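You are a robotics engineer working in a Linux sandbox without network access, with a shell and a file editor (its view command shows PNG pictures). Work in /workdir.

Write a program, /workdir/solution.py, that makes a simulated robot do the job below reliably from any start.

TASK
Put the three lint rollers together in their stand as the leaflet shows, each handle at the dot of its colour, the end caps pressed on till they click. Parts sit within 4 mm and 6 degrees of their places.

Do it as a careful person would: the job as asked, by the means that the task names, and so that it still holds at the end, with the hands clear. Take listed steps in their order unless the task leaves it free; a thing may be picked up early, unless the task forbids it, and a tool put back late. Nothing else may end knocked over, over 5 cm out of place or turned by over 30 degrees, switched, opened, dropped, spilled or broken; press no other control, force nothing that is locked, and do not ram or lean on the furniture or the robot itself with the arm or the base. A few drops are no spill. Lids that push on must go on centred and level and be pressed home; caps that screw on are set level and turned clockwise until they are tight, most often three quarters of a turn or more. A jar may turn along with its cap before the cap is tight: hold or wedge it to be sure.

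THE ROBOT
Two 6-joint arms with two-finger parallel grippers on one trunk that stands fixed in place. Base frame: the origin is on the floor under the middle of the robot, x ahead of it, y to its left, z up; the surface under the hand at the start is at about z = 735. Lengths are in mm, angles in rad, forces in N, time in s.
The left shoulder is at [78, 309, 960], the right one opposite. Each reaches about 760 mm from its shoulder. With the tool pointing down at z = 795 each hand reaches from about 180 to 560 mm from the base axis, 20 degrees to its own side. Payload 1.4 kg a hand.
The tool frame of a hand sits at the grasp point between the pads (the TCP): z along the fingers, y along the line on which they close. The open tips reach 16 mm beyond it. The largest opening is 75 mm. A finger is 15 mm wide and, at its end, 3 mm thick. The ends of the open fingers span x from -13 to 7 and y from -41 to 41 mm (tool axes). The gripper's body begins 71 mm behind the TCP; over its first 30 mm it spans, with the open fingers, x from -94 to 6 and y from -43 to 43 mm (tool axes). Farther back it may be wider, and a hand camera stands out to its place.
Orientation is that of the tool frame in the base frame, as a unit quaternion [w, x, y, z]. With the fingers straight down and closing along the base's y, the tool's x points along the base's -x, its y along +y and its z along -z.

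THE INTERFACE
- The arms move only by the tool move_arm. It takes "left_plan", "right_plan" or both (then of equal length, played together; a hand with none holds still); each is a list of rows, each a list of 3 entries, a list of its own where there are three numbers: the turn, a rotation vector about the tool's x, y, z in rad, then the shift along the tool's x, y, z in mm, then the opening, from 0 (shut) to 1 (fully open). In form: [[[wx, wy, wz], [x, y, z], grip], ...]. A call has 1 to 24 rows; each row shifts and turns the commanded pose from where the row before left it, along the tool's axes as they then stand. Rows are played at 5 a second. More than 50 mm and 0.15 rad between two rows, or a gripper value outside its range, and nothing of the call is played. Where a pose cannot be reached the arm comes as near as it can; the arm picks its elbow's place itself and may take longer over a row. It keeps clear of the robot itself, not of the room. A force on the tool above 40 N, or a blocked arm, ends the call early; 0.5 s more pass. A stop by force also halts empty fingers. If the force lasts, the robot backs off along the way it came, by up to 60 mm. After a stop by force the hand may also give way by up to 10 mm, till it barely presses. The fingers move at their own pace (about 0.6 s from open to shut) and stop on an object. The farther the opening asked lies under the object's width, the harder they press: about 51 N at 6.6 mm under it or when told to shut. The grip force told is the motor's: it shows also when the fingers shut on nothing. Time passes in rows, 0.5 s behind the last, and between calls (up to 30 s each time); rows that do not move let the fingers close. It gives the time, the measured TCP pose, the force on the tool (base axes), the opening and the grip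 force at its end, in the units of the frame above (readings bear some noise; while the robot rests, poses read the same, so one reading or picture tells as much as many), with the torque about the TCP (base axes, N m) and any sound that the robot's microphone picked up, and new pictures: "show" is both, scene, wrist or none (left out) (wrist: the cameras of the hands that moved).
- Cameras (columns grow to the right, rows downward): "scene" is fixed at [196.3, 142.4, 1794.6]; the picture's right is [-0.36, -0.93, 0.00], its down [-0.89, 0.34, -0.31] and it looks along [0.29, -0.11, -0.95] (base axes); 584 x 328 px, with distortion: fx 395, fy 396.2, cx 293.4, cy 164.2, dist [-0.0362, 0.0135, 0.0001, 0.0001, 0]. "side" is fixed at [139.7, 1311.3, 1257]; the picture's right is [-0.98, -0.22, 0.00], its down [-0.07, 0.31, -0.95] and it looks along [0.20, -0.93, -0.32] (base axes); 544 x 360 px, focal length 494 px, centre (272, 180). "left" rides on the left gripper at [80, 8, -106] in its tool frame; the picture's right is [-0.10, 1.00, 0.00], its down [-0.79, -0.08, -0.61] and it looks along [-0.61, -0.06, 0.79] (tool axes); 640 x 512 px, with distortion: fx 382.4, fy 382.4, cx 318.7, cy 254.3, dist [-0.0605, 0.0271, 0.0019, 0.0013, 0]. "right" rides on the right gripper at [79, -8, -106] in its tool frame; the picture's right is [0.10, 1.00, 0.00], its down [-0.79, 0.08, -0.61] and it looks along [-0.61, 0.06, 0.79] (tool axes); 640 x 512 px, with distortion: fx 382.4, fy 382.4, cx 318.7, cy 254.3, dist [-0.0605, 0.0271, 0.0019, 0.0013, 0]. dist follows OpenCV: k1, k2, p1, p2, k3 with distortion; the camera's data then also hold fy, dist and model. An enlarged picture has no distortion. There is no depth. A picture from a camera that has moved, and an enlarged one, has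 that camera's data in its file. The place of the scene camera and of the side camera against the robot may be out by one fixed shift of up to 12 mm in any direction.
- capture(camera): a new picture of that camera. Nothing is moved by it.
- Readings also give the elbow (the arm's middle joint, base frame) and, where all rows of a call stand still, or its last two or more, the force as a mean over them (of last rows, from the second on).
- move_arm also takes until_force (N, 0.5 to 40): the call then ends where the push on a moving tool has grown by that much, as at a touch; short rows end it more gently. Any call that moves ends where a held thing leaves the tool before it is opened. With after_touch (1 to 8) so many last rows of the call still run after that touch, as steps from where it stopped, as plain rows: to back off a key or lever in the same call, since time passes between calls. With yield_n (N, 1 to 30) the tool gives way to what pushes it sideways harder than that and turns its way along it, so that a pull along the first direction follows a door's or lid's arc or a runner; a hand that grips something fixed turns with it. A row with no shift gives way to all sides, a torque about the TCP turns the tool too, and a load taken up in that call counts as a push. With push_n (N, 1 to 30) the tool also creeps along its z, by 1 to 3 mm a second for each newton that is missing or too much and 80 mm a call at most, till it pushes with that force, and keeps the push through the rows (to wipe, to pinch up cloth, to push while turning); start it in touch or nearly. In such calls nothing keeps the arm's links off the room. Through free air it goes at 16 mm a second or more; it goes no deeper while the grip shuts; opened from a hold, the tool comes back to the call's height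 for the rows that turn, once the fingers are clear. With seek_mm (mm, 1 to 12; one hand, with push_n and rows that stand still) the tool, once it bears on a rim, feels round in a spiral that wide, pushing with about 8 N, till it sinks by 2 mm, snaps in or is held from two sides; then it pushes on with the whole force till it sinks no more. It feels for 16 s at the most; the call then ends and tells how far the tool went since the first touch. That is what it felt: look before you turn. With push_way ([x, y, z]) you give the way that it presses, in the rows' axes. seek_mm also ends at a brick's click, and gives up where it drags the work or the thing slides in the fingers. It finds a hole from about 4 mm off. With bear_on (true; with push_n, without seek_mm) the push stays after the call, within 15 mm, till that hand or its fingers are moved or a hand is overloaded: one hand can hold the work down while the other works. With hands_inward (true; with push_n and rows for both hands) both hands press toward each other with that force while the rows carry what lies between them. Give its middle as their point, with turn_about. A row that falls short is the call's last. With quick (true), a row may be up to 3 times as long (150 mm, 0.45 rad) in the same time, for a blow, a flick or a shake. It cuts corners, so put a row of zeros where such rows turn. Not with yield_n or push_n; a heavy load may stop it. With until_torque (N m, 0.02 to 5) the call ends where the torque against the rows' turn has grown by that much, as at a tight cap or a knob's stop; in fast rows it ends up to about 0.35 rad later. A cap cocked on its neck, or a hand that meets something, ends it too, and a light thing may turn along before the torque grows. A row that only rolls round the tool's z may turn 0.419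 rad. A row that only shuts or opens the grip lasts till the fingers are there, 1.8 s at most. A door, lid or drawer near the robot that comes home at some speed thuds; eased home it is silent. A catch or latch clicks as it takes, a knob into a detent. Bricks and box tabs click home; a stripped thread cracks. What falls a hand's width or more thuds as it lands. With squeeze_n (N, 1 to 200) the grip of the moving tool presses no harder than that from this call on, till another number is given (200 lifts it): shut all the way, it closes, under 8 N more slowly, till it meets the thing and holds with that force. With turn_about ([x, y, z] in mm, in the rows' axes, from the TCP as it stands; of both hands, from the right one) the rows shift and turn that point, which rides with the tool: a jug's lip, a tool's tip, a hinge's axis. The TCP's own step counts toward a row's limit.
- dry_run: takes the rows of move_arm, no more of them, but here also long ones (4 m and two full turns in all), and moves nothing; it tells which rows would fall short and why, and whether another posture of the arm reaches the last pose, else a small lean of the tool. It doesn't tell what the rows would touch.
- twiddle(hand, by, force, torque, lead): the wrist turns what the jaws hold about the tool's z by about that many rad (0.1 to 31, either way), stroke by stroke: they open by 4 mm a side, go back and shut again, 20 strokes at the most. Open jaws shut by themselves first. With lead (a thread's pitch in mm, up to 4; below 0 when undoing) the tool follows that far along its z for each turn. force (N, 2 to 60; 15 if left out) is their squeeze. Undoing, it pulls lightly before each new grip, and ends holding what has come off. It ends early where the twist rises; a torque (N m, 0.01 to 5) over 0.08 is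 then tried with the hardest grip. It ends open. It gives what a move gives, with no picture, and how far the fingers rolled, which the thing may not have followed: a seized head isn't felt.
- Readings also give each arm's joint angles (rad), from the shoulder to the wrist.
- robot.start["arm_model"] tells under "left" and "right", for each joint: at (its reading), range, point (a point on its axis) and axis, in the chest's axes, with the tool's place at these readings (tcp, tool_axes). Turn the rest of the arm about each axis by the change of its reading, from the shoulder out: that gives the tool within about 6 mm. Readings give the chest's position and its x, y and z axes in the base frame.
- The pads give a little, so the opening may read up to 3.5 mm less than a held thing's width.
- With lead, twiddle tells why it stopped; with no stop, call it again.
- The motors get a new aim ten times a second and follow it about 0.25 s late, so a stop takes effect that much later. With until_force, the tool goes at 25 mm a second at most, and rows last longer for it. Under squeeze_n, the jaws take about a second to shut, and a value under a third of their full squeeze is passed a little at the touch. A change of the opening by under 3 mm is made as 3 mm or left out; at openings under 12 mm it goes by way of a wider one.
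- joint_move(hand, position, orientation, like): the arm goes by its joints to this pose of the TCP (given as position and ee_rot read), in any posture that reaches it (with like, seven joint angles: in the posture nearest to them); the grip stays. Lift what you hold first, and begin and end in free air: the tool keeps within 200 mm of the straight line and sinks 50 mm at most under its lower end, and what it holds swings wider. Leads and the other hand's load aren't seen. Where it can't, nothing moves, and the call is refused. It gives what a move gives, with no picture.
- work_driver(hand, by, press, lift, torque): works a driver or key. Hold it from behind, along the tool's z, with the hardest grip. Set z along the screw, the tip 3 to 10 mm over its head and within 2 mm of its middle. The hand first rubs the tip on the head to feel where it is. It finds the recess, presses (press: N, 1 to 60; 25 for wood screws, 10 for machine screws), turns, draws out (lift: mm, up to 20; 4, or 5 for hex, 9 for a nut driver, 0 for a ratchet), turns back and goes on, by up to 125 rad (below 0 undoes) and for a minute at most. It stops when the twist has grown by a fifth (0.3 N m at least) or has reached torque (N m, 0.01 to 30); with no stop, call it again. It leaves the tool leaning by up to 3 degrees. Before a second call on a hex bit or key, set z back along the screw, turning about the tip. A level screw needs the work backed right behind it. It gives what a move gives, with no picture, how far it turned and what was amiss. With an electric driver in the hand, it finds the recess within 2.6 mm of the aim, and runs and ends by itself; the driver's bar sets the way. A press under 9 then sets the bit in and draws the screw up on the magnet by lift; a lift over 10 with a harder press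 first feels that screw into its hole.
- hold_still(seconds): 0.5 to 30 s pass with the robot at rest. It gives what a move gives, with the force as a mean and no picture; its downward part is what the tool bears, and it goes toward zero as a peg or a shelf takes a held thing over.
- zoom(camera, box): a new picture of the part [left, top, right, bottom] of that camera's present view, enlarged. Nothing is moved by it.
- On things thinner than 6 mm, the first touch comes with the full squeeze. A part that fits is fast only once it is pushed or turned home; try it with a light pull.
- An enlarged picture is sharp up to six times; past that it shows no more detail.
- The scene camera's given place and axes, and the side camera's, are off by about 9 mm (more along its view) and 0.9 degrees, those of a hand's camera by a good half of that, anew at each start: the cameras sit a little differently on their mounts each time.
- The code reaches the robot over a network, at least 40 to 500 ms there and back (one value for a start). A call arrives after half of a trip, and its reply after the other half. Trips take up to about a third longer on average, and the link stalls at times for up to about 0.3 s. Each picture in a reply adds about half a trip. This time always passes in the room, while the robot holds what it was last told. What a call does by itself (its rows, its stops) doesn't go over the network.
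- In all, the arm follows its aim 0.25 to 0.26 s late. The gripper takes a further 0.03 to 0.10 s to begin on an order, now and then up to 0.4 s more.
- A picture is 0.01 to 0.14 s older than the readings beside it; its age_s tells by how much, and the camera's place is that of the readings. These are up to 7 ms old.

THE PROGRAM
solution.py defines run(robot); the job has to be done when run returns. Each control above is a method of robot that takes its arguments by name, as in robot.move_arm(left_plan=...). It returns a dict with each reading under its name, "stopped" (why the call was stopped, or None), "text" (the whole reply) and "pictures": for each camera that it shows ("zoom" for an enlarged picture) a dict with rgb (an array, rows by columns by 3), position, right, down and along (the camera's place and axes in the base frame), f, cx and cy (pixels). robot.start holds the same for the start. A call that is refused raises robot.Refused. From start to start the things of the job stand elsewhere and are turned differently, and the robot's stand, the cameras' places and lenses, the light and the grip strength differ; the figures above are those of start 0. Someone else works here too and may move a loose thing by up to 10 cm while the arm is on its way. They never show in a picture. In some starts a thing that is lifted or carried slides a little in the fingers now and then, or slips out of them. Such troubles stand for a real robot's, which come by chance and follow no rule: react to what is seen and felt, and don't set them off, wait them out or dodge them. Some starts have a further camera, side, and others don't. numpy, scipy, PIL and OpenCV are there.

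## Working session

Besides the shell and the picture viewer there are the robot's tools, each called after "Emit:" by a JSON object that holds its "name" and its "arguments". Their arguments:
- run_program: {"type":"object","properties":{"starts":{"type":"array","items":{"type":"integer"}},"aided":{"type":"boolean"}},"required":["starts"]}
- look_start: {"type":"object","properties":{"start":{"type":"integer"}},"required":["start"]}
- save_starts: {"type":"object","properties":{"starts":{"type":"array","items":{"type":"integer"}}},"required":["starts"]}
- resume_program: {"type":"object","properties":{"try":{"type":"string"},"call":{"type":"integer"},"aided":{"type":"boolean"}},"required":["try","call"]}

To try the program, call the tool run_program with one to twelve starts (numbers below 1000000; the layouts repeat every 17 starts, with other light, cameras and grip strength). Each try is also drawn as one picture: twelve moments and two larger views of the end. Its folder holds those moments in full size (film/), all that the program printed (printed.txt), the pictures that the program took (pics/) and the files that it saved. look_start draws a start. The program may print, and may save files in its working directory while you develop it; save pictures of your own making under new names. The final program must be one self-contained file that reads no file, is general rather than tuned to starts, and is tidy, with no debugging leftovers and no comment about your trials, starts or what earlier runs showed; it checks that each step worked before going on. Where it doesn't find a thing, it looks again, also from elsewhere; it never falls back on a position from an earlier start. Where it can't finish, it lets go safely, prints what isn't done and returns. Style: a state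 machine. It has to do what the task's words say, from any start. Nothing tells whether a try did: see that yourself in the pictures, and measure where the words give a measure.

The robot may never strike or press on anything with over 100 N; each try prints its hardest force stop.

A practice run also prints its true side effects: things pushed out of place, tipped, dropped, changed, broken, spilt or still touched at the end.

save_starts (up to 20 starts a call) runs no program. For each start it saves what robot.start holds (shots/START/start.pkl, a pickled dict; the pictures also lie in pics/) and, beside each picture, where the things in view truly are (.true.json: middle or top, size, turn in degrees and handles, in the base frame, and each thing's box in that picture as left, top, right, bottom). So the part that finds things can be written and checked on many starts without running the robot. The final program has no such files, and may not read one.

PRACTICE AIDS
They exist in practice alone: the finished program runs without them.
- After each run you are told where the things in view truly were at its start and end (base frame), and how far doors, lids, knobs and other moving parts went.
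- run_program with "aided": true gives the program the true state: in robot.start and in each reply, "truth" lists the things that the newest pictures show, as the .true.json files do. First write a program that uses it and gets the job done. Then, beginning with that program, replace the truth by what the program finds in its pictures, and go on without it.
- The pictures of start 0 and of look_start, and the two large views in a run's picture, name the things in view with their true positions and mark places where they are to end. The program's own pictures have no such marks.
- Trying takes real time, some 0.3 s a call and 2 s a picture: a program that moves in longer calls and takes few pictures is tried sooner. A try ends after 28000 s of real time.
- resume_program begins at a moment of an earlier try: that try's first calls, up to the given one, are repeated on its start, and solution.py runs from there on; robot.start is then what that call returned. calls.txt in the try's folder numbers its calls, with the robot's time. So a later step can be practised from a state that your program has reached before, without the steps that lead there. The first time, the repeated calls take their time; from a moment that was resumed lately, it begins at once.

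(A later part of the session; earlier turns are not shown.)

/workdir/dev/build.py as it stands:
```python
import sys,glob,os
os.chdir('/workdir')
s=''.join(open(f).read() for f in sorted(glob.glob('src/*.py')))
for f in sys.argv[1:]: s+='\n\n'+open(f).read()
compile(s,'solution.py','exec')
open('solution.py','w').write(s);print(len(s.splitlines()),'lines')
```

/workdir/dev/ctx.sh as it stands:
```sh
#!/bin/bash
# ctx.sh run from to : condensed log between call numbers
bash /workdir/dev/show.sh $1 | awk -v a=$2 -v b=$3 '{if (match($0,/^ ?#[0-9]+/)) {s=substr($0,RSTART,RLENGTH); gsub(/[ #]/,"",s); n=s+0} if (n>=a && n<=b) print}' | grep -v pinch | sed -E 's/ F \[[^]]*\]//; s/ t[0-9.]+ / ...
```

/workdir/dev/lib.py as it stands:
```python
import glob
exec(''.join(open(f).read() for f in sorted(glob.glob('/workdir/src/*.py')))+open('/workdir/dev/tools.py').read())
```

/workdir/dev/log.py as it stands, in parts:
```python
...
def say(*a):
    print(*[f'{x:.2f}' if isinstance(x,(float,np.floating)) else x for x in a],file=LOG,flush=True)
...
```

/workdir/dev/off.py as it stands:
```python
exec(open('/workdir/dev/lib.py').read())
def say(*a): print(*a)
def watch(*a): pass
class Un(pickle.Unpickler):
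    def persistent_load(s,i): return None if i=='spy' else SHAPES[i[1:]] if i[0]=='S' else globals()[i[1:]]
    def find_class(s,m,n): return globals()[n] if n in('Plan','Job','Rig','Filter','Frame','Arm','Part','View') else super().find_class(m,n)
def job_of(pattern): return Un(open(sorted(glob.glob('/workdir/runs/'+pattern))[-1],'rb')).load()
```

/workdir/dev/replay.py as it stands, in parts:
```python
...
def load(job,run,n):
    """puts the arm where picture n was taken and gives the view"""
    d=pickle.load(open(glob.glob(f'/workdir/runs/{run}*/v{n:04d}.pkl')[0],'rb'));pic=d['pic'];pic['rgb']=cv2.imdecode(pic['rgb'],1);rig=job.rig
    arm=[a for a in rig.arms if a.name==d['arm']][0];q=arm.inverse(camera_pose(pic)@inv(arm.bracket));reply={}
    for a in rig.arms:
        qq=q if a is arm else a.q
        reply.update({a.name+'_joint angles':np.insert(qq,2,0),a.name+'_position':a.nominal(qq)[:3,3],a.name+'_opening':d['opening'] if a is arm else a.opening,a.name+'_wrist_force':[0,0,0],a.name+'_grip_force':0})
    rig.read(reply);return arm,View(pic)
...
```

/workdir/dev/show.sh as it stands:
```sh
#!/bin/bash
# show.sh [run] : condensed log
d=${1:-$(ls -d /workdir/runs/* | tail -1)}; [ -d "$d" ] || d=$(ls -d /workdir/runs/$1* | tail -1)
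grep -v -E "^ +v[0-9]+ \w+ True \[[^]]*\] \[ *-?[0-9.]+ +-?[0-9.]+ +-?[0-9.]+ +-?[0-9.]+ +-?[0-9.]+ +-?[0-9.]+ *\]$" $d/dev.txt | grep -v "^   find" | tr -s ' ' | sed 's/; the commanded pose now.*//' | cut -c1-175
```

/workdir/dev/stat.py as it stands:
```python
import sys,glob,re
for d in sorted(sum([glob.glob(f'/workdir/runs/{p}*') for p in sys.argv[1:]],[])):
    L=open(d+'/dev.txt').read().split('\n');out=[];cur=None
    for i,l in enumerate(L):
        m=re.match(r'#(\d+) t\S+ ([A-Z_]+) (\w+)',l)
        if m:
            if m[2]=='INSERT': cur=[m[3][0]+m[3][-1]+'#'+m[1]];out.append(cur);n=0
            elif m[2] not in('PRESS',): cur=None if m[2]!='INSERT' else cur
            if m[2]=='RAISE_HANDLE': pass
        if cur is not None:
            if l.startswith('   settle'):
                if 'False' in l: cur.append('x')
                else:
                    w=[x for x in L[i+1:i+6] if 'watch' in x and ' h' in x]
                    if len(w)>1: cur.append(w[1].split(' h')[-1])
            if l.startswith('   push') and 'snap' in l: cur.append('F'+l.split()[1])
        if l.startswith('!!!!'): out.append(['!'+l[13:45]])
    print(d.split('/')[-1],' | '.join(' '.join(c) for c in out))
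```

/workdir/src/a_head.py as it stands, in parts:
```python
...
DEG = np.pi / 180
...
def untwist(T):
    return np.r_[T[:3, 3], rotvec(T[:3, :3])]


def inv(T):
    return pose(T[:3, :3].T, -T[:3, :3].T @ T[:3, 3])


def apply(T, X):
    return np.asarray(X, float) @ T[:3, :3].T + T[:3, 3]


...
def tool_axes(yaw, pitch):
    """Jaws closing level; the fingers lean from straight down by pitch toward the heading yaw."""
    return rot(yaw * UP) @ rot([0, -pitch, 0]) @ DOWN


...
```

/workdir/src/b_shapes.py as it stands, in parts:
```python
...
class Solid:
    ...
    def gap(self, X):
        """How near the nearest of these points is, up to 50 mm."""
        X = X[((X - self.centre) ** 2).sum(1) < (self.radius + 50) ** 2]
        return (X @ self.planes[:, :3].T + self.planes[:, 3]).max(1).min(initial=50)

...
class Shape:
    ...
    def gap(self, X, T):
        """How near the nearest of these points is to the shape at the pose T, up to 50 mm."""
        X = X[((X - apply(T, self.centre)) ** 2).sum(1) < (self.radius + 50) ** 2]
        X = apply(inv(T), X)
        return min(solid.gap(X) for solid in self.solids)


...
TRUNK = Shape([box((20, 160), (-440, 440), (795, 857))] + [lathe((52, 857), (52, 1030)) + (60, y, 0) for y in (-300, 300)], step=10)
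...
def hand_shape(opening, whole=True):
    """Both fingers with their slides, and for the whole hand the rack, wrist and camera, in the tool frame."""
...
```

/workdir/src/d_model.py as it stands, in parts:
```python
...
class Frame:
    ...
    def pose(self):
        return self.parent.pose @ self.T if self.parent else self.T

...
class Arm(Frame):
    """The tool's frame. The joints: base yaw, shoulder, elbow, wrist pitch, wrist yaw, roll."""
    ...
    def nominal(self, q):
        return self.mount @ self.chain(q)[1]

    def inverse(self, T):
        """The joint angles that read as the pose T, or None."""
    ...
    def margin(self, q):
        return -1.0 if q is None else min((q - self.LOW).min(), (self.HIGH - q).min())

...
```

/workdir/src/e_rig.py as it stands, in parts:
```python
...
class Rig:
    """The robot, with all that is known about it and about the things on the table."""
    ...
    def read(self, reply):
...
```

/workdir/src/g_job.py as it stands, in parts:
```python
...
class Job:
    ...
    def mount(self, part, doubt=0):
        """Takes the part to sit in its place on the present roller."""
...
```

Emit:
{"name": "run_program", "arguments": {"starts": [16,0,22,28,19,24], "aided": true}}

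```text
start 16: the program ran to its end; ended at 945 s after 547 calls; force stops 0; side effects: none; picture: runs/037_start16/film.png
truly, at the start (base frame, mm): roller stand middle [351.0, 170.0, 758.0], turned 85.0 degrees; red roller handle middle [370.0, 405.0, 744.0], turned -86.0 degrees; roller spool middle [201.0, 351.0, 774.0], turned 69.0 degrees; sticky refill middle [259.0, 272.0, 772.0], turned 11.0 degrees; yellow roller handle middle [360.0, 469.0, 744.0], turned -93.0 degrees; roller spool middle [448.0, 83.0, 774.0], turned -94.0 degrees; sticky refill middle [404.0, -138.0, 772.0], turned 16.0 degrees; blue roller handle middle [349.0, 341.0, 744.0], turned -95.0 degrees; roller spool middle [401.0, -5.0, 774.0], turned 180.0 degrees; sticky refill middle [230.0, 152.0, 772.0], turned 84.0 degrees; roller end cap middle [293.0, -5.0, 741.0], turned 157.0 degrees; roller end cap middle [212.0, 41.0, 741.0], turned -164.0 degrees; roller end cap middle [286.0, -144.0, 741.0], turned -161.0 degrees; lint roller leaflet middle [591.0, 160.0, 868.0], turned -90.0 degrees; pot lid middle [275.0, -250.0, 740.0], turned -90.0 degrees; pot lid middle [350.0, -250.0, 740.0], turned -90.0 degrees
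truly, at the end (base frame, mm): roller stand middle [351.0, 170.0, 758.0], turned 85.0 degrees; red roller handle middle [336.0, 99.0, 828.0], turned -95.0 degrees; roller spool middle [349.0, 242.0, 864.0], turned 154.0 degrees; sticky refill middle [343.0, 171.0, 865.0], turned 5.0 degrees; yellow roller handle middle [343.0, 170.0, 828.0], turned -95.0 degrees; roller spool middle [335.0, 99.0, 864.0], turned -85.0 degrees; sticky refill middle [350.0, 242.0, 865.0], turned 57.0 degrees; blue roller handle middle [349.0, 242.0, 828.0], turned -95.0 degrees; roller spool middle [343.0, 171.0, 864.0], turned -166.0 degrees; sticky refill middle [335.0, 99.0, 865.0], turned 79.0 degrees; roller end cap middle [336.0, 99.0, 911.0], turned 151.0 degrees; roller end cap middle [343.0, 170.0, 911.0], turned -80.0 degrees; roller end cap middle [349.0, 242.0, 911.0], turned -91.0 degrees; toothbrush handle middle [260.0, -610.0, 770.0], turned -90.0 degrees; lip balm middle [255.0, -680.0, 766.0], turned -90.0 degrees; night cream pot middle [255.0, -463.0, 750.0], turned -90.0 degrees
Trouble: no free way for the left arm
All three rollers are together in their stand.

start 0: the program ran to its end; ended at 654 s after 580 calls; force stops 0; side effects: roller handle1 on the floor; picture: runs/037_start0/film.png
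truly, at the start (base frame, mm): roller stand middle [540.0, 132.0, 758.0], turned 100.0 degrees; red roller handle middle [515.0, 408.0, 744.0], turned -90.0 degrees; roller spool middle [437.0, 156.0, 774.0], turned 160.0 degrees; sticky refill middle [397.0, -49.0, 772.0], turned -113.0 degrees; yellow roller handle middle [511.0, 469.0, 744.0], turned -86.0 degrees; roller spool middle [403.0, 247.0, 774.0], turned 26.0 degrees; sticky refill middle [356.0, -175.0, 772.0], turned -139.0 degrees; blue roller handle middle [489.0, 329.0, 744.0], turned -80.0 degrees; roller spool middle [485.0, -71.0, 774.0], turned 125.0 degrees; sticky refill middle [651.0, -181.0, 772.0], turned 52.0 degrees; roller end cap middle [428.0, 74.0, 741.0], turned -88.0 degrees; roller end cap middle [356.0, 47.0, 741.0], turned 1.0 degrees; roller end cap middle [562.0, -148.0, 741.0], turned 170.0 degrees; pot lid middle [425.0, -250.0, 740.0], turned -90.0 degrees; bottle cap middle [425.0, -320.0, 747.0], turned -90.0 degrees; pot lid middle [500.0, -250.0, 740.0], turned -90.0 degrees
truly, at the end (base frame, mm): roller stand middle [540.0, 132.0, 758.0], turned 100.0 degrees; red roller handle middle [544.0, 61.0, 828.0], turned -80.0 degrees; roller spool middle [544.0, 61.0, 864.0], turned 138.0 degrees; sticky refill middle [543.0, 61.0, 865.0], turned -104.0 degrees; yellow roller handle middle [-76.0, 254.0, 19.0], turned 39.0 degrees; roller spool middle [403.0, 247.0, 774.0], turned 26.0 degrees; sticky refill middle [356.0, -175.0, 772.0], turned -139.0 degrees; blue roller handle middle [316.0, 301.0, 820.0], turned -96.0 degrees; roller spool middle [485.0, -71.0, 774.0], turned 125.0 degrees; sticky refill middle [651.0, -181.0, 772.0], turned 52.0 degrees; roller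 end cap middle [544.0, 61.0, 911.0], turned -47.0 degrees; roller end cap middle [356.0, 47.0, 741.0], turned 1.0 degrees; roller end cap middle [562.0, -148.0, 741.0], turned 170.0 degrees; toothbrush handle middle [410.0, -610.0, 770.0], turned -90.0 degrees; lip balm middle [405.0, -680.0, 766.0], turned -90.0 degrees; night cream pot middle [405.0, -463.0, 750.0], turned -90.0 degrees
Trouble: the left arm was stopped on its way: out of reach
Trouble: the left arm was stopped on its way: out of reach
Trouble: the left arm was stopped on its way: out of reach
Trouble: the left arm was stopped on its way: out of reach
Trouble: the left arm was stopped on its way: out of reach
Trouble: the left arm was stopped on its way: out of reach
Trouble: the left arm was stopped on its way: out of reach
Trouble: the left arm was stopped on its way: out of reach
Trouble: the left arm was stopped on its way: out of reach
Trouble: the left arm was stopped on its way: out of reach
Trouble: the left arm was stopped on its way: out of reach
Trouble: the left arm was stopped on its way: out of reach
Trouble: the left arm was stopped on its way: out of reach
Trouble: the left arm was stopped on its way: out of reach
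Trouble: the left arm was stopped on its way: out of reach
Trouble: the handle is not where it was put
Trouble: there is no way to take a handle
Trouble: there is no way to take a handle
Trouble: there is no way to take a handle
Trouble: there is no way to take a handle
Trouble: there is no way to take a handle
Not done: handle of roller 2, spool of roller 2, refill of roller 2, cap of roller 2, handle of roller 3, spool of roller 3, refill of roller 3, cap of roller 3

start 22: the program ran to its end; ended at 989 s after 608 calls; force stops 0; side effects: none; picture: runs/037_start22/film.png
truly, at the start (base frame, mm): roller stand middle [399.0, 223.0, 758.0], turned -90.0 degrees; red roller handle middle [341.0, 451.0, 744.0], turned -90.0 degrees; roller spool middle [194.0, 484.0, 774.0], turned -105.0 degrees; sticky refill middle [290.0, 278.0, 772.0], turned -137.0 degrees; yellow roller handle middle [322.0, 521.0, 744.0], turned -95.0 degrees; roller spool middle [422.0, -1.0, 774.0], turned -83.0 degrees; sticky refill middle [332.0, 38.0, 772.0], turned 0.0 degrees; blue roller handle middle [319.0, 376.0, 744.0], turned -93.0 degrees; roller spool middle [238.0, 208.0, 774.0], turned -45.0 degrees; sticky refill middle [446.0, -72.0, 772.0], turned -31.0 degrees; roller end cap middle [307.0, 109.0, 741.0], turned -158.0 degrees; roller end cap middle [233.0, 38.0, 741.0], turned -67.0 degrees; roller end cap middle [237.0, -138.0, 741.0], turned -16.0 degrees; pot lid middle [275.0, -200.0, 740.0], turned -90.0 degrees; pot lid middle [350.0, -200.0, 740.0], turned -90.0 degrees; conditioner bottle middle [430.0, -190.0, 774.0], turned -96.0 degrees
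truly, at the end (base frame, mm): roller stand middle [399.0, 223.0, 758.0], turned -90.0 degrees; red roller handle middle [407.0, 294.0, 828.0], turned -89.0 degrees; roller spool middle [408.0, 151.0, 864.0], turned -167.0 degrees; sticky refill middle [407.0, 294.0, 865.0], turned -92.0 degrees; yellow roller handle middle [407.0, 222.0, 828.0], turned -89.0 degrees; roller spool middle [408.0, 222.0, 864.0], turned -54.0 degrees; sticky refill middle [408.0, 222.0, 865.0], turned -14.0 degrees; blue roller handle middle [408.0, 151.0, 828.0], turned -89.0 degrees; roller spool middle [407.0, 295.0, 864.0], turned 33.0 degrees; sticky refill middle [408.0, 150.0, 865.0], turned -30.0 degrees; roller end cap middle [407.0, 294.0, 911.0], turned -172.0 degrees; roller end cap middle [407.0, 222.0, 911.0], turned 9.0 degrees; roller end cap middle [408.0, 151.0, 911.0], turned 45.0 degrees; toothbrush handle middle [260.0, -560.0, 770.0], turned -90.0 degrees; lip balm middle [255.0, -630.0, 766.0], turned -90.0 degrees; night cream pot middle [255.0, -413.0, 750.0], turned -90.0 degrees
Trouble: a handle has not come up with the fingers
Trouble: the handle has slipped out of the fingers
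All three rollers are together in their stand.

start 28: the program ran to its end; ended at 1536 s after 878 calls; force stops 0; side effects: none; picture: runs/037_start28/film.png
truly, at the start (base frame, mm): roller stand middle [394.0, 169.0, 758.0], turned -86.0 degrees; red roller handle middle [333.0, 407.0, 744.0], turned -94.0 degrees; roller spool middle [218.0, 223.0, 774.0], turned -178.0 degrees; sticky refill middle [226.0, 146.0, 772.0], turned -144.0 degrees; yellow roller handle middle [360.0, 469.0, 744.0], turned -93.0 degrees; roller spool middle [260.0, -133.0, 774.0], turned 177.0 degrees; sticky refill middle [470.0, -145.0, 772.0], turned 63.0 degrees; blue roller handle middle [360.0, 347.0, 744.0], turned -89.0 degrees; roller spool middle [306.0, 193.0, 774.0], turned 14.0 degrees; sticky refill middle [338.0, -23.0, 772.0], turned 139.0 degrees; roller end cap middle [294.0, 121.0, 741.0], turned 30.0 degrees; roller end cap middle [303.0, 44.0, 741.0], turned -178.0 degrees; roller end cap middle [199.0, -252.0, 741.0], turned -8.0 degrees; lint roller leaflet middle [561.0, 271.0, 868.0], turned -89.0 degrees; pot lid middle [275.0, -250.0, 740.0], turned -90.0 degrees; pot lid middle [350.0, -250.0, 740.0], turned -90.0 degrees
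truly, at the end (base frame, mm): roller stand middle [394.0, 169.0, 758.0], turned -86.0 degrees; red roller handle middle [397.0, 241.0, 828.0], turned -86.0 degrees; roller spool middle [402.0, 170.0, 864.0], turned 133.0 degrees; sticky refill middle [397.0, 241.0, 865.0], turned -111.0 degrees; yellow roller handle middle [402.0, 170.0, 828.0], turned -86.0 degrees; roller spool middle [406.0, 98.0, 864.0], turned -139.0 degrees; sticky refill middle [406.0, 97.0, 865.0], turned 49.0 degrees; blue roller handle middle [406.0, 98.0, 828.0], turned 94.0 degrees; roller spool middle [397.0, 241.0, 864.0], turned 32.0 degrees; sticky refill middle [403.0, 171.0, 865.0], turned 143.0 degrees; roller end cap middle [397.0, 241.0, 911.0], turned 94.0 degrees; roller end cap middle [402.0, 170.0, 911.0], turned 171.0 degrees; roller end cap middle [406.0, 98.0, 911.0], turned 10.0 degrees; toothbrush handle middle [260.0, -610.0, 770.0], turned -90.0 degrees; lip balm middle [255.0, -680.0, 766.0], turned -90.0 degrees; night cream pot middle [255.0, -463.0, 750.0], turned -90.0 degrees
truly, parts that move: light switch rocker turns from -7 (shut) to 7 (open) degrees: 7 at the start, 7 to 7 on the way, 7 at the end
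Trouble: a handle has not come up with the fingers
Trouble: a handle has not come up with the fingers
Trouble: a handle has not come up with the fingers
Trouble: no free way for the left arm
Trouble: the left arm was stopped on its way: out of reach
All three rollers are together in their stand.

start 19: the program ran to its end; ended at 1416 s after 865 calls; force stops 0; side effects: none; picture: runs/037_start19/film.png
truly, at the start (base frame, mm): roller stand middle [557.0, 119.0, 758.0], turned -89.0 degrees; red roller handle middle [497.0, 352.0, 744.0], turned -92.0 degrees; roller spool middle [595.0, -44.0, 774.0], turned 9.0 degrees; sticky refill middle [537.0, -119.0, 772.0], turned 89.0 degrees; yellow roller handle middle [507.0, 415.0, 744.0], turned -95.0 degrees; roller spool middle [427.0, 141.0, 774.0], turned 32.0 degrees; sticky refill middle [368.0, -54.0, 772.0], turned -88.0 degrees; blue roller handle middle [528.0, 278.0, 744.0], turned -94.0 degrees; roller spool middle [387.0, 59.0, 774.0], turned -170.0 degrees; sticky refill middle [479.0, -183.0, 772.0], turned -22.0 degrees; roller end cap middle [477.0, -17.0, 741.0], turned -172.0 degrees; roller end cap middle [456.0, -93.0, 741.0], turned -105.0 degrees; roller end cap middle [379.0, -228.0, 741.0], turned -66.0 degrees; pot lid middle [425.0, -300.0, 740.0], turned -90.0 degrees; bottle cap middle [425.0, -370.0, 747.0], turned -90.0 degrees; pot lid middle [500.0, -300.0, 740.0], turned -90.0 degrees
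truly, at the end (base frame, mm): roller stand middle [557.0, 119.0, 758.0], turned -89.0 degrees; red roller handle middle [563.0, 191.0, 828.0], turned -89.0 degrees; roller spool middle [565.0, 119.0, 864.0], turned -7.0 degrees; sticky refill middle [564.0, 192.0, 865.0], turned 121.0 degrees; yellow roller handle middle [564.0, 119.0, 828.0], turned -90.0 degrees; roller spool middle [563.0, 191.0, 864.0], turned 33.0 degrees; sticky refill middle [565.0, 119.0, 865.0], turned 4.0 degrees; blue roller handle middle [566.0, 48.0, 828.0], turned -89.0 degrees; roller spool middle [566.0, 47.0, 864.0], turned -146.0 degrees; sticky refill middle [567.0, 47.0, 865.0], turned 34.0 degrees; roller end cap middle [563.0, 191.0, 911.0], turned 144.0 degrees; roller end cap middle [564.0, 119.0, 911.0], turned -74.0 degrees; roller end cap middle [566.0, 48.0, 911.0], turned -19.0 degrees; night cream pot middle [405.0, -513.0, 750.0], turned -90.0 degrees; toothbrush handle middle [410.0, -660.0, 770.0], turned -90.0 degrees; lip balm middle [405.0, -730.0, 766.0], turned -90.0 degrees
Trouble: a handle has not come up with the fingers
Trouble: the handle does not go on
All three rollers are together in their stand.

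start 24: the program ran to its end; ended at 1111 s after 768 calls; force stops 0; side effects: none; picture: runs/037_start24/film.png
truly, at the start (base frame, mm): roller stand middle [557.0, 196.0, 758.0], turned -82.0 degrees; red roller handle middle [480.0, 407.0, 744.0], turned -91.0 degrees; roller spool middle [448.0, 131.0, 774.0], turned 101.0 degrees; sticky refill middle [358.0, 126.0, 772.0], turned 24.0 degrees; yellow roller handle middle [527.0, 472.0, 744.0], turned -97.0 degrees; roller spool middle [382.0, 340.0, 774.0], turned 98.0 degrees; sticky refill middle [733.0, -119.0, 772.0], turned 77.0 degrees; blue roller handle middle [510.0, 347.0, 744.0], turned -89.0 degrees; roller spool middle [357.0, -97.0, 774.0], turned -43.0 degrees; sticky refill middle [440.0, -38.0, 772.0], turned -60.0 degrees; roller end cap middle [468.0, 39.0, 741.0], turned 105.0 degrees; roller end cap middle [383.0, 42.0, 741.0], turned 73.0 degrees; roller end cap middle [351.0, -165.0, 741.0], turned 85.0 degrees; pot lid middle [425.0, -250.0, 740.0], turned -90.0 degrees; bottle cap middle [425.0, -320.0, 747.0], turned -90.0 degrees; pot lid middle [500.0, -250.0, 740.0], turned -90.0 degrees
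truly, at the end (base frame, mm): roller stand middle [557.0, 196.0, 758.0], turned -82.0 degrees; red roller handle middle [555.0, 268.0, 828.0], turned -82.0 degrees; roller spool middle [555.0, 268.0, 864.0], turned 125.0 degrees; sticky refill middle [555.0, 268.0, 865.0], turned 33.0 degrees; yellow roller handle middle [564.0, 197.0, 828.0], turned -83.0 degrees; roller spool middle [565.0, 196.0, 864.0], turned 89.0 degrees; sticky refill middle [576.0, 125.0, 865.0], turned 128.0 degrees; blue roller handle middle [574.0, 126.0, 828.0], turned -82.0 degrees; roller spool middle [575.0, 126.0, 864.0], turned 10.0 degrees; sticky refill middle [565.0, 197.0, 865.0], turned -23.0 degrees; roller end cap middle [555.0, 268.0, 911.0], turned 143.0 degrees; roller end cap middle [564.0, 197.0, 911.0], turned 95.0 degrees; roller end cap middle [574.0, 126.0, 911.0], turned 124.0 degrees; toothbrush handle middle [410.0, -610.0, 770.0], turned -90.0 degrees; lip balm middle [405.0, -680.0, 766.0], turned -90.0 degrees; night cream pot middle [405.0, -463.0, 750.0], turned -90.0 degrees
Trouble: no light hold on the rod
All three rollers are together in their stand.
```

```bash
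cd /workdir; python3 dev/stat.py 037 | cut -c1-700; bash dev/ctx.sh 037_start0 0 260 170 | grep -v -E "^ v|watch" | head -90
```

```text
037_start0 !the left arm was stopped on its  | !the left arm was stopped on its  | !the left arm was stopped on its  | !the left arm was stopped on its  | !the left arm was stopped on its  | !the left arm was stopped on its  | !the left arm was stopped on its  | !the left arm was stopped on its  | !the left arm was stopped on its  | !the left arm was stopped on its  | !the left arm was stopped on its  | !the left arm was stopped on its  | !the left arm was stopped on its  | !the left arm was stopped on its  | !the left arm was stopped on its  | h2#224 x 38.2 | !the handle is not where it was p | !there is no way to take a handle | !there is no way to take a handle | !there is no way to take 
037_start16 h0#66 33.4 | h2#127 35.3 | h1#185 34.8 | s0#223 x 157.9 | s2#269 157.4 | s1#295 157.4 | !no free way for the left arm | r1#341 147.8 | r0#370 148.5 | r2#403 149.7 | c2#433 162.4 F15 | c1#485 161.7 F26 | c0#519 162.3 F23
037_start19 h0#97 36.8 | !a handle has not come up with th | h1#265 x 39.4 | h2#386 x 44.3 42.6 x 43.9 x 44.7 45.9 | !the handle does not go on | h2#520 34.5 | s0#554 158.2 | s1#584 158.5 | s2#610 167.2 158.7 | r1#648 148.5 | r2#676 151.5 | r0#717 152.1 | c1#759 162.7 F19 | c0#794 161.6 F19 | c2#828 162.1 F23
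037_start22 h2#84 35.9 | !a handle has not come up with th | !the handle has slipped out of th | h1#263 35.1 | h0#337 34.7 | s1#365 157.7 | s0#391 157.0 | s2#417 158.3 | r2#445 147.3 | r1#470 147.3 | r0#495 148.7 | c1#523 161.8 F23 | c0#551 161.9 F19 | c2#582 161.5 F23
037_start24 h1#102 38.1 | h0#205 x 33.9 | !no light hold on the rod | h2#430 35.1 | s2#455 158.4 | s0#481 157.7 | s1#508 157.8 | r0#535 147.9 | r1#560 x 148.8 | r2#634 146.8 | c0#674 162.4 F23 | c2#710 161.8 F23 | c1#743 161.8 F15
037_start28 !a handle has not come up with th | h1#170 x 34.4 | h0#256 34.2 | !a handle has not come up with th | !a handle has not come up with th | !no free way for the left arm | h2#486 35.9 | s0#515 157.4 | !the left arm was stopped on its  | s2#585 158.5 | s1#614 159.4 | r0#640 148.2 | r2#667 149.1 | r1#697 149.4 | c1#722 161.8 F19 | c0#768 169.5 161.8 F19 | c2#841 161.8 F26
#0 SURVEY l [ 276. 442. 1011.] p1 o 75.00 g 0.10 
#20 CHOOSE l [ 179. 561. 1006.] p15 o 75.00 g 0.00 
 plan handle1 [500. 343. 744.] 49.21 left pitch 15 yaw 10 cpu 0.08
#20 CALIBRATE handle1 l [ 179. 561. 1006.] p15 o 75.00 g 0.00 
#28 CHOOSE handle1 l [436. 138. 957.] p19 o 75.00 g 0.20 
 plan handle1 [501. 339. 744.] 49.19 left pitch 15 yaw 10 cpu 0.19
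#28 FETCH handle1 l [436. 138. 957.] p19 o 75.00 g 0.20 
 settle True 5 [-2.8 -0.1 2.2] -> [-1. 0.5 0.2]
#58 RAISE_HANDLE handle1 l [572. 356. 753.] p14 o 7.80 g 1.70 | in hand [20.6 0.2 4.5] a105 tilt 90.3
#60 STAND_HANDLE handle1 l [467. 337. 823.] p10 o 7.60 g 1.80 | in hand [17.3 0.1 25.1] a56 tilt 65.9
#64 RELEASE handle1 l [314. 307. 908.] p56 o 6.90 g 50.50 | in hand [19.2 0.4 22.3] a57 tilt 1.3
 #68 move_arm None | left hand out of reach, approached as far as the arm can: row 5 (row 5: the arm would meet the robot's body; short by 7.0 mm and 0.0 rad)
#69 CHOOSE handle1 l [285. 303. 923.] p59 o 23.70 g 0.10 
 plan handle1 [325. 310. 820.] 48.45 left pitch 22 yaw -13 cpu 0.73
#69 FETCH handle1 l [285. 303. 923.] p59 o 23.70 g 0.10 
 #71 move_arm None | left hand out of reach, approached as far as the arm can: row 1 (row 1: the arm would meet the robot's body; short by 3.0 mm and 0.105 rad)
 #73 move_arm None | left hand out of reach, approached as far as the arm can: row 1 (row 1: the arm would meet the robot's body; short by 4.0 mm and 0.122 rad)
 #75 move_arm None | left hand out of reach, approached as far as the arm can: row 1 (row 1: the arm would meet the robot's body; short by 4.0 mm and 0.122 rad)
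!!!! TROUBLE the left arm was stopped on its way: out of reach
#75 RECOVER handle1 l [285. 304. 919.] p57 o 27.80 g 0.10 
 #76 move_arm None | left hand out of reach, approached as far as the arm can: row 2 (row 2: the arm would meet the robot's body; short by 14.0 mm and 0.0 rad)
#76 SURVEY handle1 l [286. 305. 922.] p58 o 27.80 g 0.00 
 #78 move_arm None | left hand out of reach, approached as far as the arm can: row 1 (row 1: the arm would meet the robot's body; short by 28.0 mm and 0.122 rad)
 #80 move_arm None | left hand out of reach, approached as far as the arm can: row 1 (row 1: the arm would meet the robot's body; short by 28.0 mm and 0.122 rad)
 #82 move_arm None | left hand out of reach, approached as far as the arm can: row 1 (row 1: the arm would meet the robot's body; short by 26.0 mm and 0.105 rad)
!!!! TROUBLE the left arm was stopped on its way: out of reach
#82 RECOVER handle1 l [285. 308. 919.] p57 o 27.80 g 0.00 
 #83 move_arm None | left hand out of reach, approached as far as the arm can: row 1 (row 1: the arm would meet the robot's body; short by 7.0 mm and 0.017 rad)
#83 SURVEY handle1 l [285. 308. 919.] p57 o 27.80 g 0.10 
 #85 move_arm None | left hand out of reach, approached as far as the arm can: row 1 (row 1: the arm would meet the robot's body; short by 27.0 mm and 0.122 rad)
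 #87 move_arm None | left hand out of reach, approached as far as the arm can: row 1 (row 1: the arm would meet the robot's body; short by 28.0 mm and 0.122 rad)
 #89 move_arm None | left hand out of reach, approached as far as the arm can: row 1 (row 1: the arm would meet the robot's body; short by 28.0 mm and 0.122 rad)
!!!! TROUBLE the left arm was stopped on its way: out of reach
#89 RECOVER handle1 l [285. 310. 917.] p56 o 27.80 g 0.00 
 #90 move_arm None | left hand out of reach, approached as far as the arm can: row 2 (row 2: the arm would meet the robot's body; short by 13.0 mm and 0.0 rad)
#90 SURVEY handle1 l [285. 310. 918.] p56 o 27.80 g 0.20 
 #92 move_arm None | left hand out of reach, approached as far as the arm can: row 1 (row 1: the arm would meet the robot's body; short by 27.0 mm and 0.122 rad)
 #94 move_arm None | left hand out of reach, approached as far as the arm can: row 1 (row 1: the arm would meet the robot's body; short by 28.0 mm and 0.122 rad)
 #96 move_arm None | left hand out of reach, approached as far as the arm can: row 1 (row 1: the arm would meet the robot's body; short by 29.0 mm and 0.122 rad)
!!!! TROUBLE the left arm was stopped on its way: out of reach
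#96 RECOVER handle1 l [285. 311. 917.] p56 o 27.80 g 0.20 
 #97 move_arm None | left hand out of reach, approached as far as the arm can: row 2 (row 2: the arm would meet the robot's body; short by 13.0 mm and 0.0 rad)
#97 SURVEY handle1 l [286. 310. 919.] p56 o 27.80 g 0.10 
 #99 move_arm None | left hand out of reach, approached as far as the arm can: row 1 (row 1: the arm would meet the robot's body; short by 26.0 mm and 0.122 rad)
 #101 move_arm None | left hand out of reach, approached as far as the arm can: row 1 (row 1: the arm would meet the robot's body; short by 28.0 mm and 0.122 rad)
 #103 move_arm None | left hand out of reach, approached as far as the arm can: row 1 (row 1: the arm would meet the robot's body; short by 28.0 mm and 0.122 rad)
!!!! TROUBLE the left arm was stopped on its way: out of reach
#103 RECOVER handle1 l [285. 310. 919.] p56 o 27.80 g 0.00 
 #104 move_arm None | left hand out of reach, approached as far as the arm can: row 1 (row 1: the arm would meet the robot's body; short by 6.0 mm and 0.017 rad)
#104 SURVEY handle1 l [285. 310. 919.] p56 o 27.80 g 0.10 
 #106 move_arm None | left hand out of reach, approached as far as the arm can: row 1 (row 1: the arm would meet the robot's body; short by 27.0 mm and 0.122 rad)
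 #108 move_arm None | left hand out of reach, approached as far as the arm can: row 1 (row 1: the arm would meet the robot's body; short by 28.0 mm and 0.122 rad)
 #110 move_arm None | left hand out of reach, approached as far as the arm can: row 1 (row 1: the arm would meet the robot's body; short by 28.0 mm and 0.122 rad)
!!!! TROUBLE the left arm was stopped on its way: out of reach
#110 RECOVER handle1 l [285. 310. 918.] p56 o 27.80 g 0.10 
 #111 move_arm None | left hand out of reach, approached as far as the arm can: row 1 (row 1: the arm would meet the robot's body; short by 4.0 mm and 0.017 rad)
#111 SURVEY handle1 l [285. 310. 918.] p56 o 27.80 g 0.00 
 #113 move_arm None | left hand out of reach, approached as far as the arm can: row 1 (row 1: the arm would meet the robot's body; short by 29.0 mm and 0.122 rad)
 #115 move_arm None | left hand out of reach, approached as far as the arm can: row 1 (row 1: the arm would meet the robot's body; short by 29.0 mm and 0.122 rad)
 #117 move_arm None | left hand out of reach, approached as far as the arm can: row 1 (row 1: the arm would meet the robot's body; short by 27.0 mm and 0.122 rad)
!!!! TROUBLE the left arm was stopped on its way: out of reach
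#117 RECOVER handle1 l [285. 310. 917.] p55 o 27.80 g 0.10 
 #118 move_arm None | left hand out of reach, approached as far as the arm can: row 1 (row 1: the arm would meet the robot's body; short by 6.0 mm and 0.017 rad)
#118 SURVEY handle1 l [285. 310. 917.] p55 o 27.80 g 0.10 
 #120 move_arm None | left hand out of reach, approached as far as the arm can: row 1 (row 1: the arm would meet the robot's body; short by 29.0 mm and 0.122 rad)
 #122 move_arm None | left hand out of reach, approached as far as the arm can: row 1 (row 1: the arm would meet the robot's body; short by 28.0 mm and 0.122 rad)
 #124 move_arm None | left hand out of reach, approached as far as the arm can: row 1 (row 1: the arm would meet the robot's body; short by 29.0 mm and 0.122 rad)
!!!! TROUBLE the left arm was stopped on its way: out of reach
#124 RECOVER handle1 l [285. 310. 915.] p55 o 27.80 g 0.10 
 #125 move_arm None | left hand out of reach, approached as far as the arm can: row 2 (row 2: the arm would meet the robot's body; short by 12.0 mm and 0.0 rad)
#125 SURVEY handle1 l [286. 311. 918.] p56 o 27.80 g 0.20 
 #127 move_arm None | left hand out of reach, approached as far as the arm can: row 1 (row 1: the arm would meet the robot's body; short by 27.0 mm and 0.122 rad)
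 #129 move_arm None | left hand out of reach, approached as far as the arm can: row 1 (row 1: the arm would meet the robot's body; short by 29.0 mm and 0.122 rad)
 #131 move_arm None | left hand out of reach, approached as far as the arm can: row 1 (row 1: the arm would meet the robot's body; short by 28.0 mm and 0.122 rad)
!!!! TROUBLE the left arm was stopped on its way: out of reach
#131 RECOVER handle1 l [285. 310. 917.] p55 o 27.80 g 0.10 
 #132 move_arm None | left hand out of reach, approached as far as the arm can: row 1 (row 1: the arm would meet the robot's body; short by 7.0 mm and 0.017 rad)
#132 SURVEY handle1 l [286. 310. 917.] p55 o 27.80 g 0.00 
 #134 move_arm None | left hand out of reach, approached as far as the arm can: row 1 (row 1: the arm would meet the robot's body; short by 27.0 mm and 0.122 rad)
 #136 move_arm None | left hand out of reach, approached as far as the arm can: row 1 (row 1: the arm would meet the robot's body; short by 27.0 mm and 0.122 rad)
 #138 move_arm None | left hand out of reach, approached as far as the arm can: row 1 (row 1: the arm would meet the robot's body; short by 27.0 mm and 0.122 rad)
!!!! TROUBLE the left arm was stopped on its way: out of reach
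#138 RECOVER handle1 l [285. 310. 916.] p55 o 27.80 g 0.00 
 #139 move_arm None | left hand out of reach, approached as far as the arm can: row 1 (row 1: the arm would meet the robot's body; short by 7.0 mm and 0.017 rad)
#139 SURVEY handle1 l [285. 310. 916.] p55 o 27.80 g 0.10 
 #141 move_arm None | left hand out of reach, approached as far as the arm can: row 1 (row 1: the arm would meet the robot's body; short by 28.0 mm and 0.122 rad)
 #142 move_arm None | left hand out of reach, approached as far as the arm can: row 1 (row 1: the arm would meet the robot's body; short by 29.0 mm and 0.122 rad)
 #143 move_arm None | left hand out of reach, approached as far as the arm can: row 1 (row 1: the arm would meet the robot's body; short by 27.0 mm and 0.122 rad)
!!!! TROUBLE the left arm was stopped on its way: out of reach
#143 RECOVER handle1 l [286. 310. 917.] p55 o 27.80 g 0.10 
```

```bash
cd /workdir && cat > dev/x12.py <<'E'
def run(robot):
    rig=Rig(robot);out=[];rng=np.random.default_rng(1)
    for n in range(260):
        arm=rig.arms[n%5==0]
        az=arm.side*rng.uniform(-75,65)*DEG;z=rng.uniform(760,1010);yaw=az+rng.choice([0,0,1])*rng.uniform(-100,100)*DEG;pitch=rng.uniform(-25,80)*DEG
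        R=tool_axes(yaw,pitch);poses=[]
        for r in np.arange(400,100,-8.0):
            T=pose(R,arm.mount[:3,3]*(1,1,0)+(r*np.cos(az),r*np.sin(az),z));q=arm.inverse(T)
            if arm.margin(q)>0.02 and hand_shape(75).gap(TRUNK.cloud,T)<50: poses.append(T)
            elif arm.margin(q)>0.02: poses=[T]
        poses=poses[:22]
        if len(poses)<3: continue
        first=poses[0];seq=[arm.nominal(arm.inverse(pose(tool_axes(az,20*DEG),arm.mount[:3,3]*(1,1,0)+(400*np.cos(az),400*np.sin(az),950))))]+poses
        rows=[];at=arm.aim
        for T in seq:
            s=untwist(inv(at)@T);at=T;rows.append([s[3:].tolist(),s[:3].tolist(),1.0])
        try: r=robot.dry_run(**{arm.name+'_plan':rows})
        except robot.Refused as e: say('refused',e);continue
        out.append((arm.name,poses,r['text']))
    pickle.dump(out,open('guard.pkl','wb'))
E
python3 dev/build.py dev/log.py dev/x12.py
```

```text
1889 lines
```

Emit:
{"name": "run_program", "arguments": {"starts": [0], "aided": true}}

```text
start 0: the program ran to its end; ended at 22 s after 238 calls; force stops 0; side effects: none; picture: runs/038_start0/film.png
truly, at the start (base frame, mm): roller stand middle [540.0, 132.0, 758.0], turned 100.0 degrees; red roller handle middle [515.0, 408.0, 744.0], turned -90.0 degrees; roller spool middle [437.0, 156.0, 774.0], turned 160.0 degrees; sticky refill middle [397.0, -49.0, 772.0], turned -113.0 degrees; yellow roller handle middle [511.0, 469.0, 744.0], turned -86.0 degrees; roller spool middle [403.0, 247.0, 774.0], turned 26.0 degrees; sticky refill middle [356.0, -175.0, 772.0], turned -139.0 degrees; blue roller handle middle [489.0, 329.0, 744.0], turned -80.0 degrees; roller spool middle [485.0, -71.0, 774.0], turned 125.0 degrees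; sticky refill middle [651.0, -181.0, 772.0], turned 52.0 degrees; roller end cap middle [428.0, 74.0, 741.0], turned -88.0 degrees; roller end cap middle [356.0, 47.0, 741.0], turned 1.0 degrees; roller end cap middle [562.0, -148.0, 741.0], turned 170.0 degrees; pot lid middle [425.0, -250.0, 740.0], turned -90.0 degrees; bottle cap middle [425.0, -320.0, 747.0], turned -90.0 degrees; pot lid middle [500.0, -250.0, 740.0], turned -90.0 degrees
truly, at the end (base frame, mm): roller stand middle [540.0, 132.0, 758.0], turned 100.0 degrees; red roller handle middle [515.0, 408.0, 744.0], turned -90.0 degrees; roller spool middle [437.0, 156.0, 774.0], turned 160.0 degrees; sticky refill middle [397.0, -49.0, 772.0], turned -113.0 degrees; yellow roller handle middle [511.0, 469.0, 744.0], turned -86.0 degrees; roller spool middle [403.0, 247.0, 774.0], turned 26.0 degrees; sticky refill middle [356.0, -175.0, 772.0], turned -139.0 degrees; blue roller handle middle [489.0, 329.0, 744.0], turned -80.0 degrees; roller spool middle [485.0, -71.0, 774.0], turned 125.0 degrees; sticky refill middle [651.0, -181.0, 772.0], turned 52.0 degrees; roller end cap middle [428.0, 74.0, 741.0], turned -88.0 degrees; roller end cap middle [356.0, 47.0, 741.0], turned 1.0 degrees; roller end cap middle [562.0, -148.0, 741.0], turned 170.0 degrees; pot lid middle [425.0, -250.0, 740.0], turned -90.0 degrees; bottle cap middle [425.0, -320.0, 747.0], turned -90.0 degrees; pot lid middle [500.0, -250.0, 740.0], turned -90.0 degrees
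```

```bash
cd /workdir && cat > dev/guard.py <<'E'
exec(open('/workdir/dev/off.py').read())
out=pickle.load(open('/workdir/runs/038_start0/guard.pkl','rb'));arms={'left':Arm('left',1),'right':Arm('right',-1)}
print(out[3][2][:500]);rows=[]
for name,poses,text in out:
    bad=[int(m[0]) for m in re.findall(r"row (\d+): ([^;]*)",text) if 'body' in m[1]]
    k=min(bad)-2 if bad else None
    arm=arms[name]
    if k is None: T=poses[-1];rows.append((hand_shape(75).gap(TRUNK.cloud,T),0,T,arm));continue
    T=poses[max(k,0)];rows.append((hand_shape(75).gap(TRUNK.cloud,T),1 if k>0 else 2,T,arm))
b=[r for r in rows if r[1]];print(len(rows),len(b),'gap at first refusal pct',np.percentile([r[0] for r in b],[0,10,50,75,90,100]).round())
print('free min gap',np.percentile([r[0] for r in rows if not r[1]],[0,10,50]).round())
for g,k,T,arm in sorted(b,key=lambda r:-r[0])[:28]:
    q=arm.inverse(T);print(f'{g:.0f}',k,arm.name[0],T[:3,3].round(),'p%.0f'%np.degrees(np.arctan2(-T[2,0],-T[2,2])),'cam',apply(T,(80,0,-115)).round(),np.degrees(q).round())
E
python3 dev/guard.py
```

```text
left hand would fall short: row 9, 10, 11, 12, 13, 14, 15, 16, 17, 18, 19, 20 (row 9: the arm would meet the robot's body; short by 10.0 mm and 0.0 rad; no clear posture reaches the last pose from here)
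238 168 gap at first refusal pct [-37. -14.  -2.   2.   5.  12.]
free min gap [-44. -14.   9.]
12 1 l [ 253.  186. 1006.] p72 cam [137. 254. 966.] [ 31. -71. 157.  23.  90.  -0.]
12 1 l [142.  92. 998.] p72 cam [ 93. 217. 958.] [ 68. -72. 159.  22.  90.  -0.]
12 1 l [142. 408. 889.] p26 cam [ 23. 434. 957.] [-67. -34. 149.  60.  65. -78.]
8 1 l [283. 316. 994.] p66 cam [146. 306. 968.] [ -4. -66. 155.  25.  90.  -0.]
8 1 l [210. 134. 988.] p67 cam [118. 236. 961.] [ 48. -67. 157.  24.  90.  -0.]
8 1 l [219. 457. 976.] p64 cam [121. 360. 953.] [-45. -66. 158.  23.  90.   0.]
7 1 l [166. 103. 987.] p61 cam [100. 225. 972.] [ 62. -61. 153.  27.  90.  -0.]
7 1 l [243. 283. 863.] p10 cam [146. 292. 964.] [  5. -13. 143.  41.  90.  -0.]
7 1 l [139. 232. 952.] p-18 cam [ 103.  215. 1087.] [  9. -18. 132.  82.  80.  34.]
6 1 l [236. 162. 939.] p55 cam [126. 248. 939.] [ 38. -56. 159.  23.  90.   0.]
6 1 r [ 221. -444.  889.] p30 cam [ 126. -359.  949.] [-42. -29. 149.  30.  90.   0.]
6 1 l [276. 311. 903.] p33 cam [146. 304. 955.] [ -3. -34. 149.  31.  90.  -0.]
6 1 l [260. 400. 923.] p41 cam [139. 339. 957.] [-27. -41. 151.  29.  90.   0.]
6 1 l [253. 187. 948.] p55 cam [132. 258. 950.] [ 30. -56. 156.  25.  90.  -0.]
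6 1 l [206. 469. 926.] p54 cam [115. 364. 928.] [-49. -56. 161.  20.  90.   0.]
5 1 l [ 270.  349. 1010.] p70 cam [138. 318. 975.] [-13. -71. 154.  27.  90.   0.]
5 1 l [173. 493. 922.] p50 cam [103. 373. 935.] [-60. -50. 158.  22.  90.   0.]
5 1 l [190. 483. 962.] p55 cam [109. 368. 961.] [-55. -56. 154.  27.  90.   0.]
5 1 r [ 238. -408.  909.] p28 cam [ 132. -344.  974.] [-31. -30. 144.  38.  90.   0.]
4 1 l [169. 487. 896.] p32 cam [104. 375. 950.] [-60. -32. 150.  30.  90.  -0.]
4 1 r [ 190. -127. 1003.] p77 cam [ 112. -231.  951.] [ 53. -81. 162.  22.  90.   0.]
4 1 r [ 112. -399.  943.] p4 cam [  72. -322. 1053.] [-62. -30. 134.  72.  90.   0.]
4 1 l [205. 438. 791.] p16 cam [102. 473. 879.] [-45.  -0. 152.  21.  76. -63.]
4 1 l [254. 187. 933.] p52 cam [133. 258. 941.] [ 30. -53. 157.  23.  90.   0.]
4 1 r [ 214. -149.  910.] p36 cam [ 120. -241.  956.] [ 44. -37. 150.  31.  90.  -0.]
4 1 l [271. 224. 949.] p46 cam [134. 243. 970.] [ 28. -45. 149.  32. 104.  14.]
4 1 l [180. 307. 915.] p17 cam [ 104.  387. 1002.] [ -6. -40. 144.  65.  77. -51.]
3 1 l [132. 452. 821.] p2 cam [ 96. 376. 933.] [-64.  -2. 146.  34.  90.  -0.]
```

```bash
cd /workdir && for s in 19 22 28; do echo == $s; grep -n -B7 "not come up\|has slipped" runs/037_start$s/dev.txt | grep -v "^--" | tr -s ' ' | sed -E 's/ F \[[^]]*\]//; s/; the commanded.*//' | cut -c1-170 | grep -v " v[0-9]"; done; echo; grep -B17 "no light" runs/037_start24/dev.txt | cut -c1-80
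```

```text
== 19
104- pinch 7.10 7.40 [5.0, 4.7, 5.2, 5.3]
105- pinch 7.25 7.40 [4.0, 4.0, 4.2, 4.2]
106- pinch 7.40 7.40 [3.5, 4.0, 3.5, 4.1]
107- pinch 7.55 7.40 [3.2, 2.9, 3.1, 2.8]
108- pinch 7.70 7.70 [2.7, 3.1, 3.0, 3.2]
109- pinch 7.85 7.70 [2.4, 2.3, 2.7, 2.7]
110-#184 t288.5 RAISE_HANDLE handle2 l [562. 352. 754.] p8 o 7.70 g 2.70 | in hand [24.1 0. 7.1] a98 tilt 90.2
111:!!!! TROUBLE a handle has not come up with the fingers
== 22
99- pinch 8.00 7.80 [0.8, 0.9, 0.4, 0.7]
100- pinch 7.85 8.00 [0.5, 0.8, 0.7, 0.5]
101- pinch 7.70 8.00 [0.3, 0.4, 0.1, 0.8]
102- pinch 7.55 8.00 [0.4, 0.3, 0.8, 0.0]
103- pinch 7.40 7.80 [2.0, 1.4, 2.2, 1.7]
104-#140 t213.9 RAISE_HANDLE handle0 l [421. 454. 752.] p8 o 7.80 g 1.70 | in hand [21.6 -0. 5.7] a98 tilt 90.4
105:!!!! TROUBLE a handle has not come up with the fingers
128- settle True 1 [-1.1 -0.2 1.8] -> [-0.1 -0.6 -0.9]
130- pinch 7.40 7.80 [2.9, 3.0, 2.7, 3.0]
131- pinch 7.55 7.80 [1.9, 2.4, 2.5, 1.6]
132-#187 t287.6 RAISE_HANDLE handle1 l [407. 518. 753.] p10 o 7.80 g 1.60 | in hand [22.9 0. 13.1] a80 tilt 90.0
133-#189 t290.9 STAND_HANDLE handle1 l [382. 519. 826.] p10 o 7.40 g 0.20 | in hand [20.1 2.5 34.5] a35 tilt 44.6
134:!!!! TROUBLE the handle has slipped out of the fingers
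== 28
51- pinch 7.70 8.60 [0.3, 1.2, 0.4, 0.2]
52- pinch 7.55 7.60 [2.6, 2.9, 2.4, 2.7]
53- pinch 7.70 7.70 [2.6, 2.8, 2.8, 2.5]
54- pinch 7.85 7.70 [3.0, 2.6, 2.4, 3.0]
55- pinch 8.00 7.70 [2.6, 3.0, 2.6, 3.0]
56- pinch 8.15 7.80 [2.5, 2.6, 2.5, 2.2]
57-#72 t123.1 RAISE_HANDLE handle2 l [439. 347. 753.] p29 o 7.80 g 2.20 | in hand [20.7 -0.1 -0.9] a120 tilt 90.2
58:!!!! TROUBLE a handle has not come up with the fingers
197- settle True 5 [-3.2 -0.8 0.1] -> [ 0.4 -0.5 -1. ]
199- settle True 3 [ 0.7 -2.8 -0.7] -> [-0.4 -0.4 -0.3]
201- pinch 8.00 7.70 [2.0, 2.8, 1.9, 2.6]
202- pinch 8.15 7.70 [2.4, 2.2, 2.4, 1.9]
203-#301 t510.9 RAISE_HANDLE handle2 l [438. 350. 753.] p29 o 7.70 g 1.90 | in hand [20.8 0.3 -1.1] a119 tilt 90.1
204:!!!! TROUBLE a handle has not come up with the fingers
225- settle True 2 [-0.9 -0.7 2.6] -> [-0.8 0.4 0.8]
226- cap moved [-0.61 -0.3 -0.25 0. -0.2 0.22]
228- pinch 8.15 7.70 [1.8, 1.3, 2.3, 1.9]
229-#347 t599.4 RAISE_HANDLE handle2 l [436. 358. 752.] p45 o 7.70 g 1.90 | in hand [16.9 0.2 -5.8] a136 tilt 90.2
230:!!!! TROUBLE a handle has not come up with the fingers

     v245 handle2 True [102 0.92 u0.21 s6] [102 0.92 u0.18 s2] [ 0.8  0.7 -0.6 -
   pinch 8.00 8.00 [0.4, 0.2, 0.4, 0.4]
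   pinch 7.85 8.00 [0.6, 0.4, 0.8, 0.0]
   pinch 7.70 8.00 [0.3, 0.3, 0.6, 0.3]
   pinch 7.55 8.00 [0.4, 0.2, 0.1, 0.5]
   pinch 7.40 7.60 [3.3, 2.9, 2.6, 2.6]
   pinch 7.55 7.60 [3.1, 2.7, 2.8, 3.0]
   pinch 7.70 7.60 [2.8, 2.8, 2.5, 2.9]
   pinch 7.85 7.60 [2.9, 4.1, 2.5, 3.7]
   pinch 8.00 8.90 [0.1, 0.0, 0.0, 0.1]
   pinch 7.85 8.00 [0.6, 0.7, 0.5, 0.2]
   pinch 7.70 8.00 [0.4, 0.5, 0.3, 0.4]
   pinch 7.55 8.00 [0.0, 0.1, 0.1, 0.1]
   pinch 7.40 8.20 [0.0, 0.2, 0.0, 0.1]
   pinch 7.25 8.20 [0.0, 0.2, 0.0, 0.0]
   pinch 7.10 7.20 [5.5, 5.7, 5.8, 5.6]
   pinch 7.25 7.40 [4.7, 4.9, 4.9, 4.7]
!!!! TROUBLE no light hold on the rod
```

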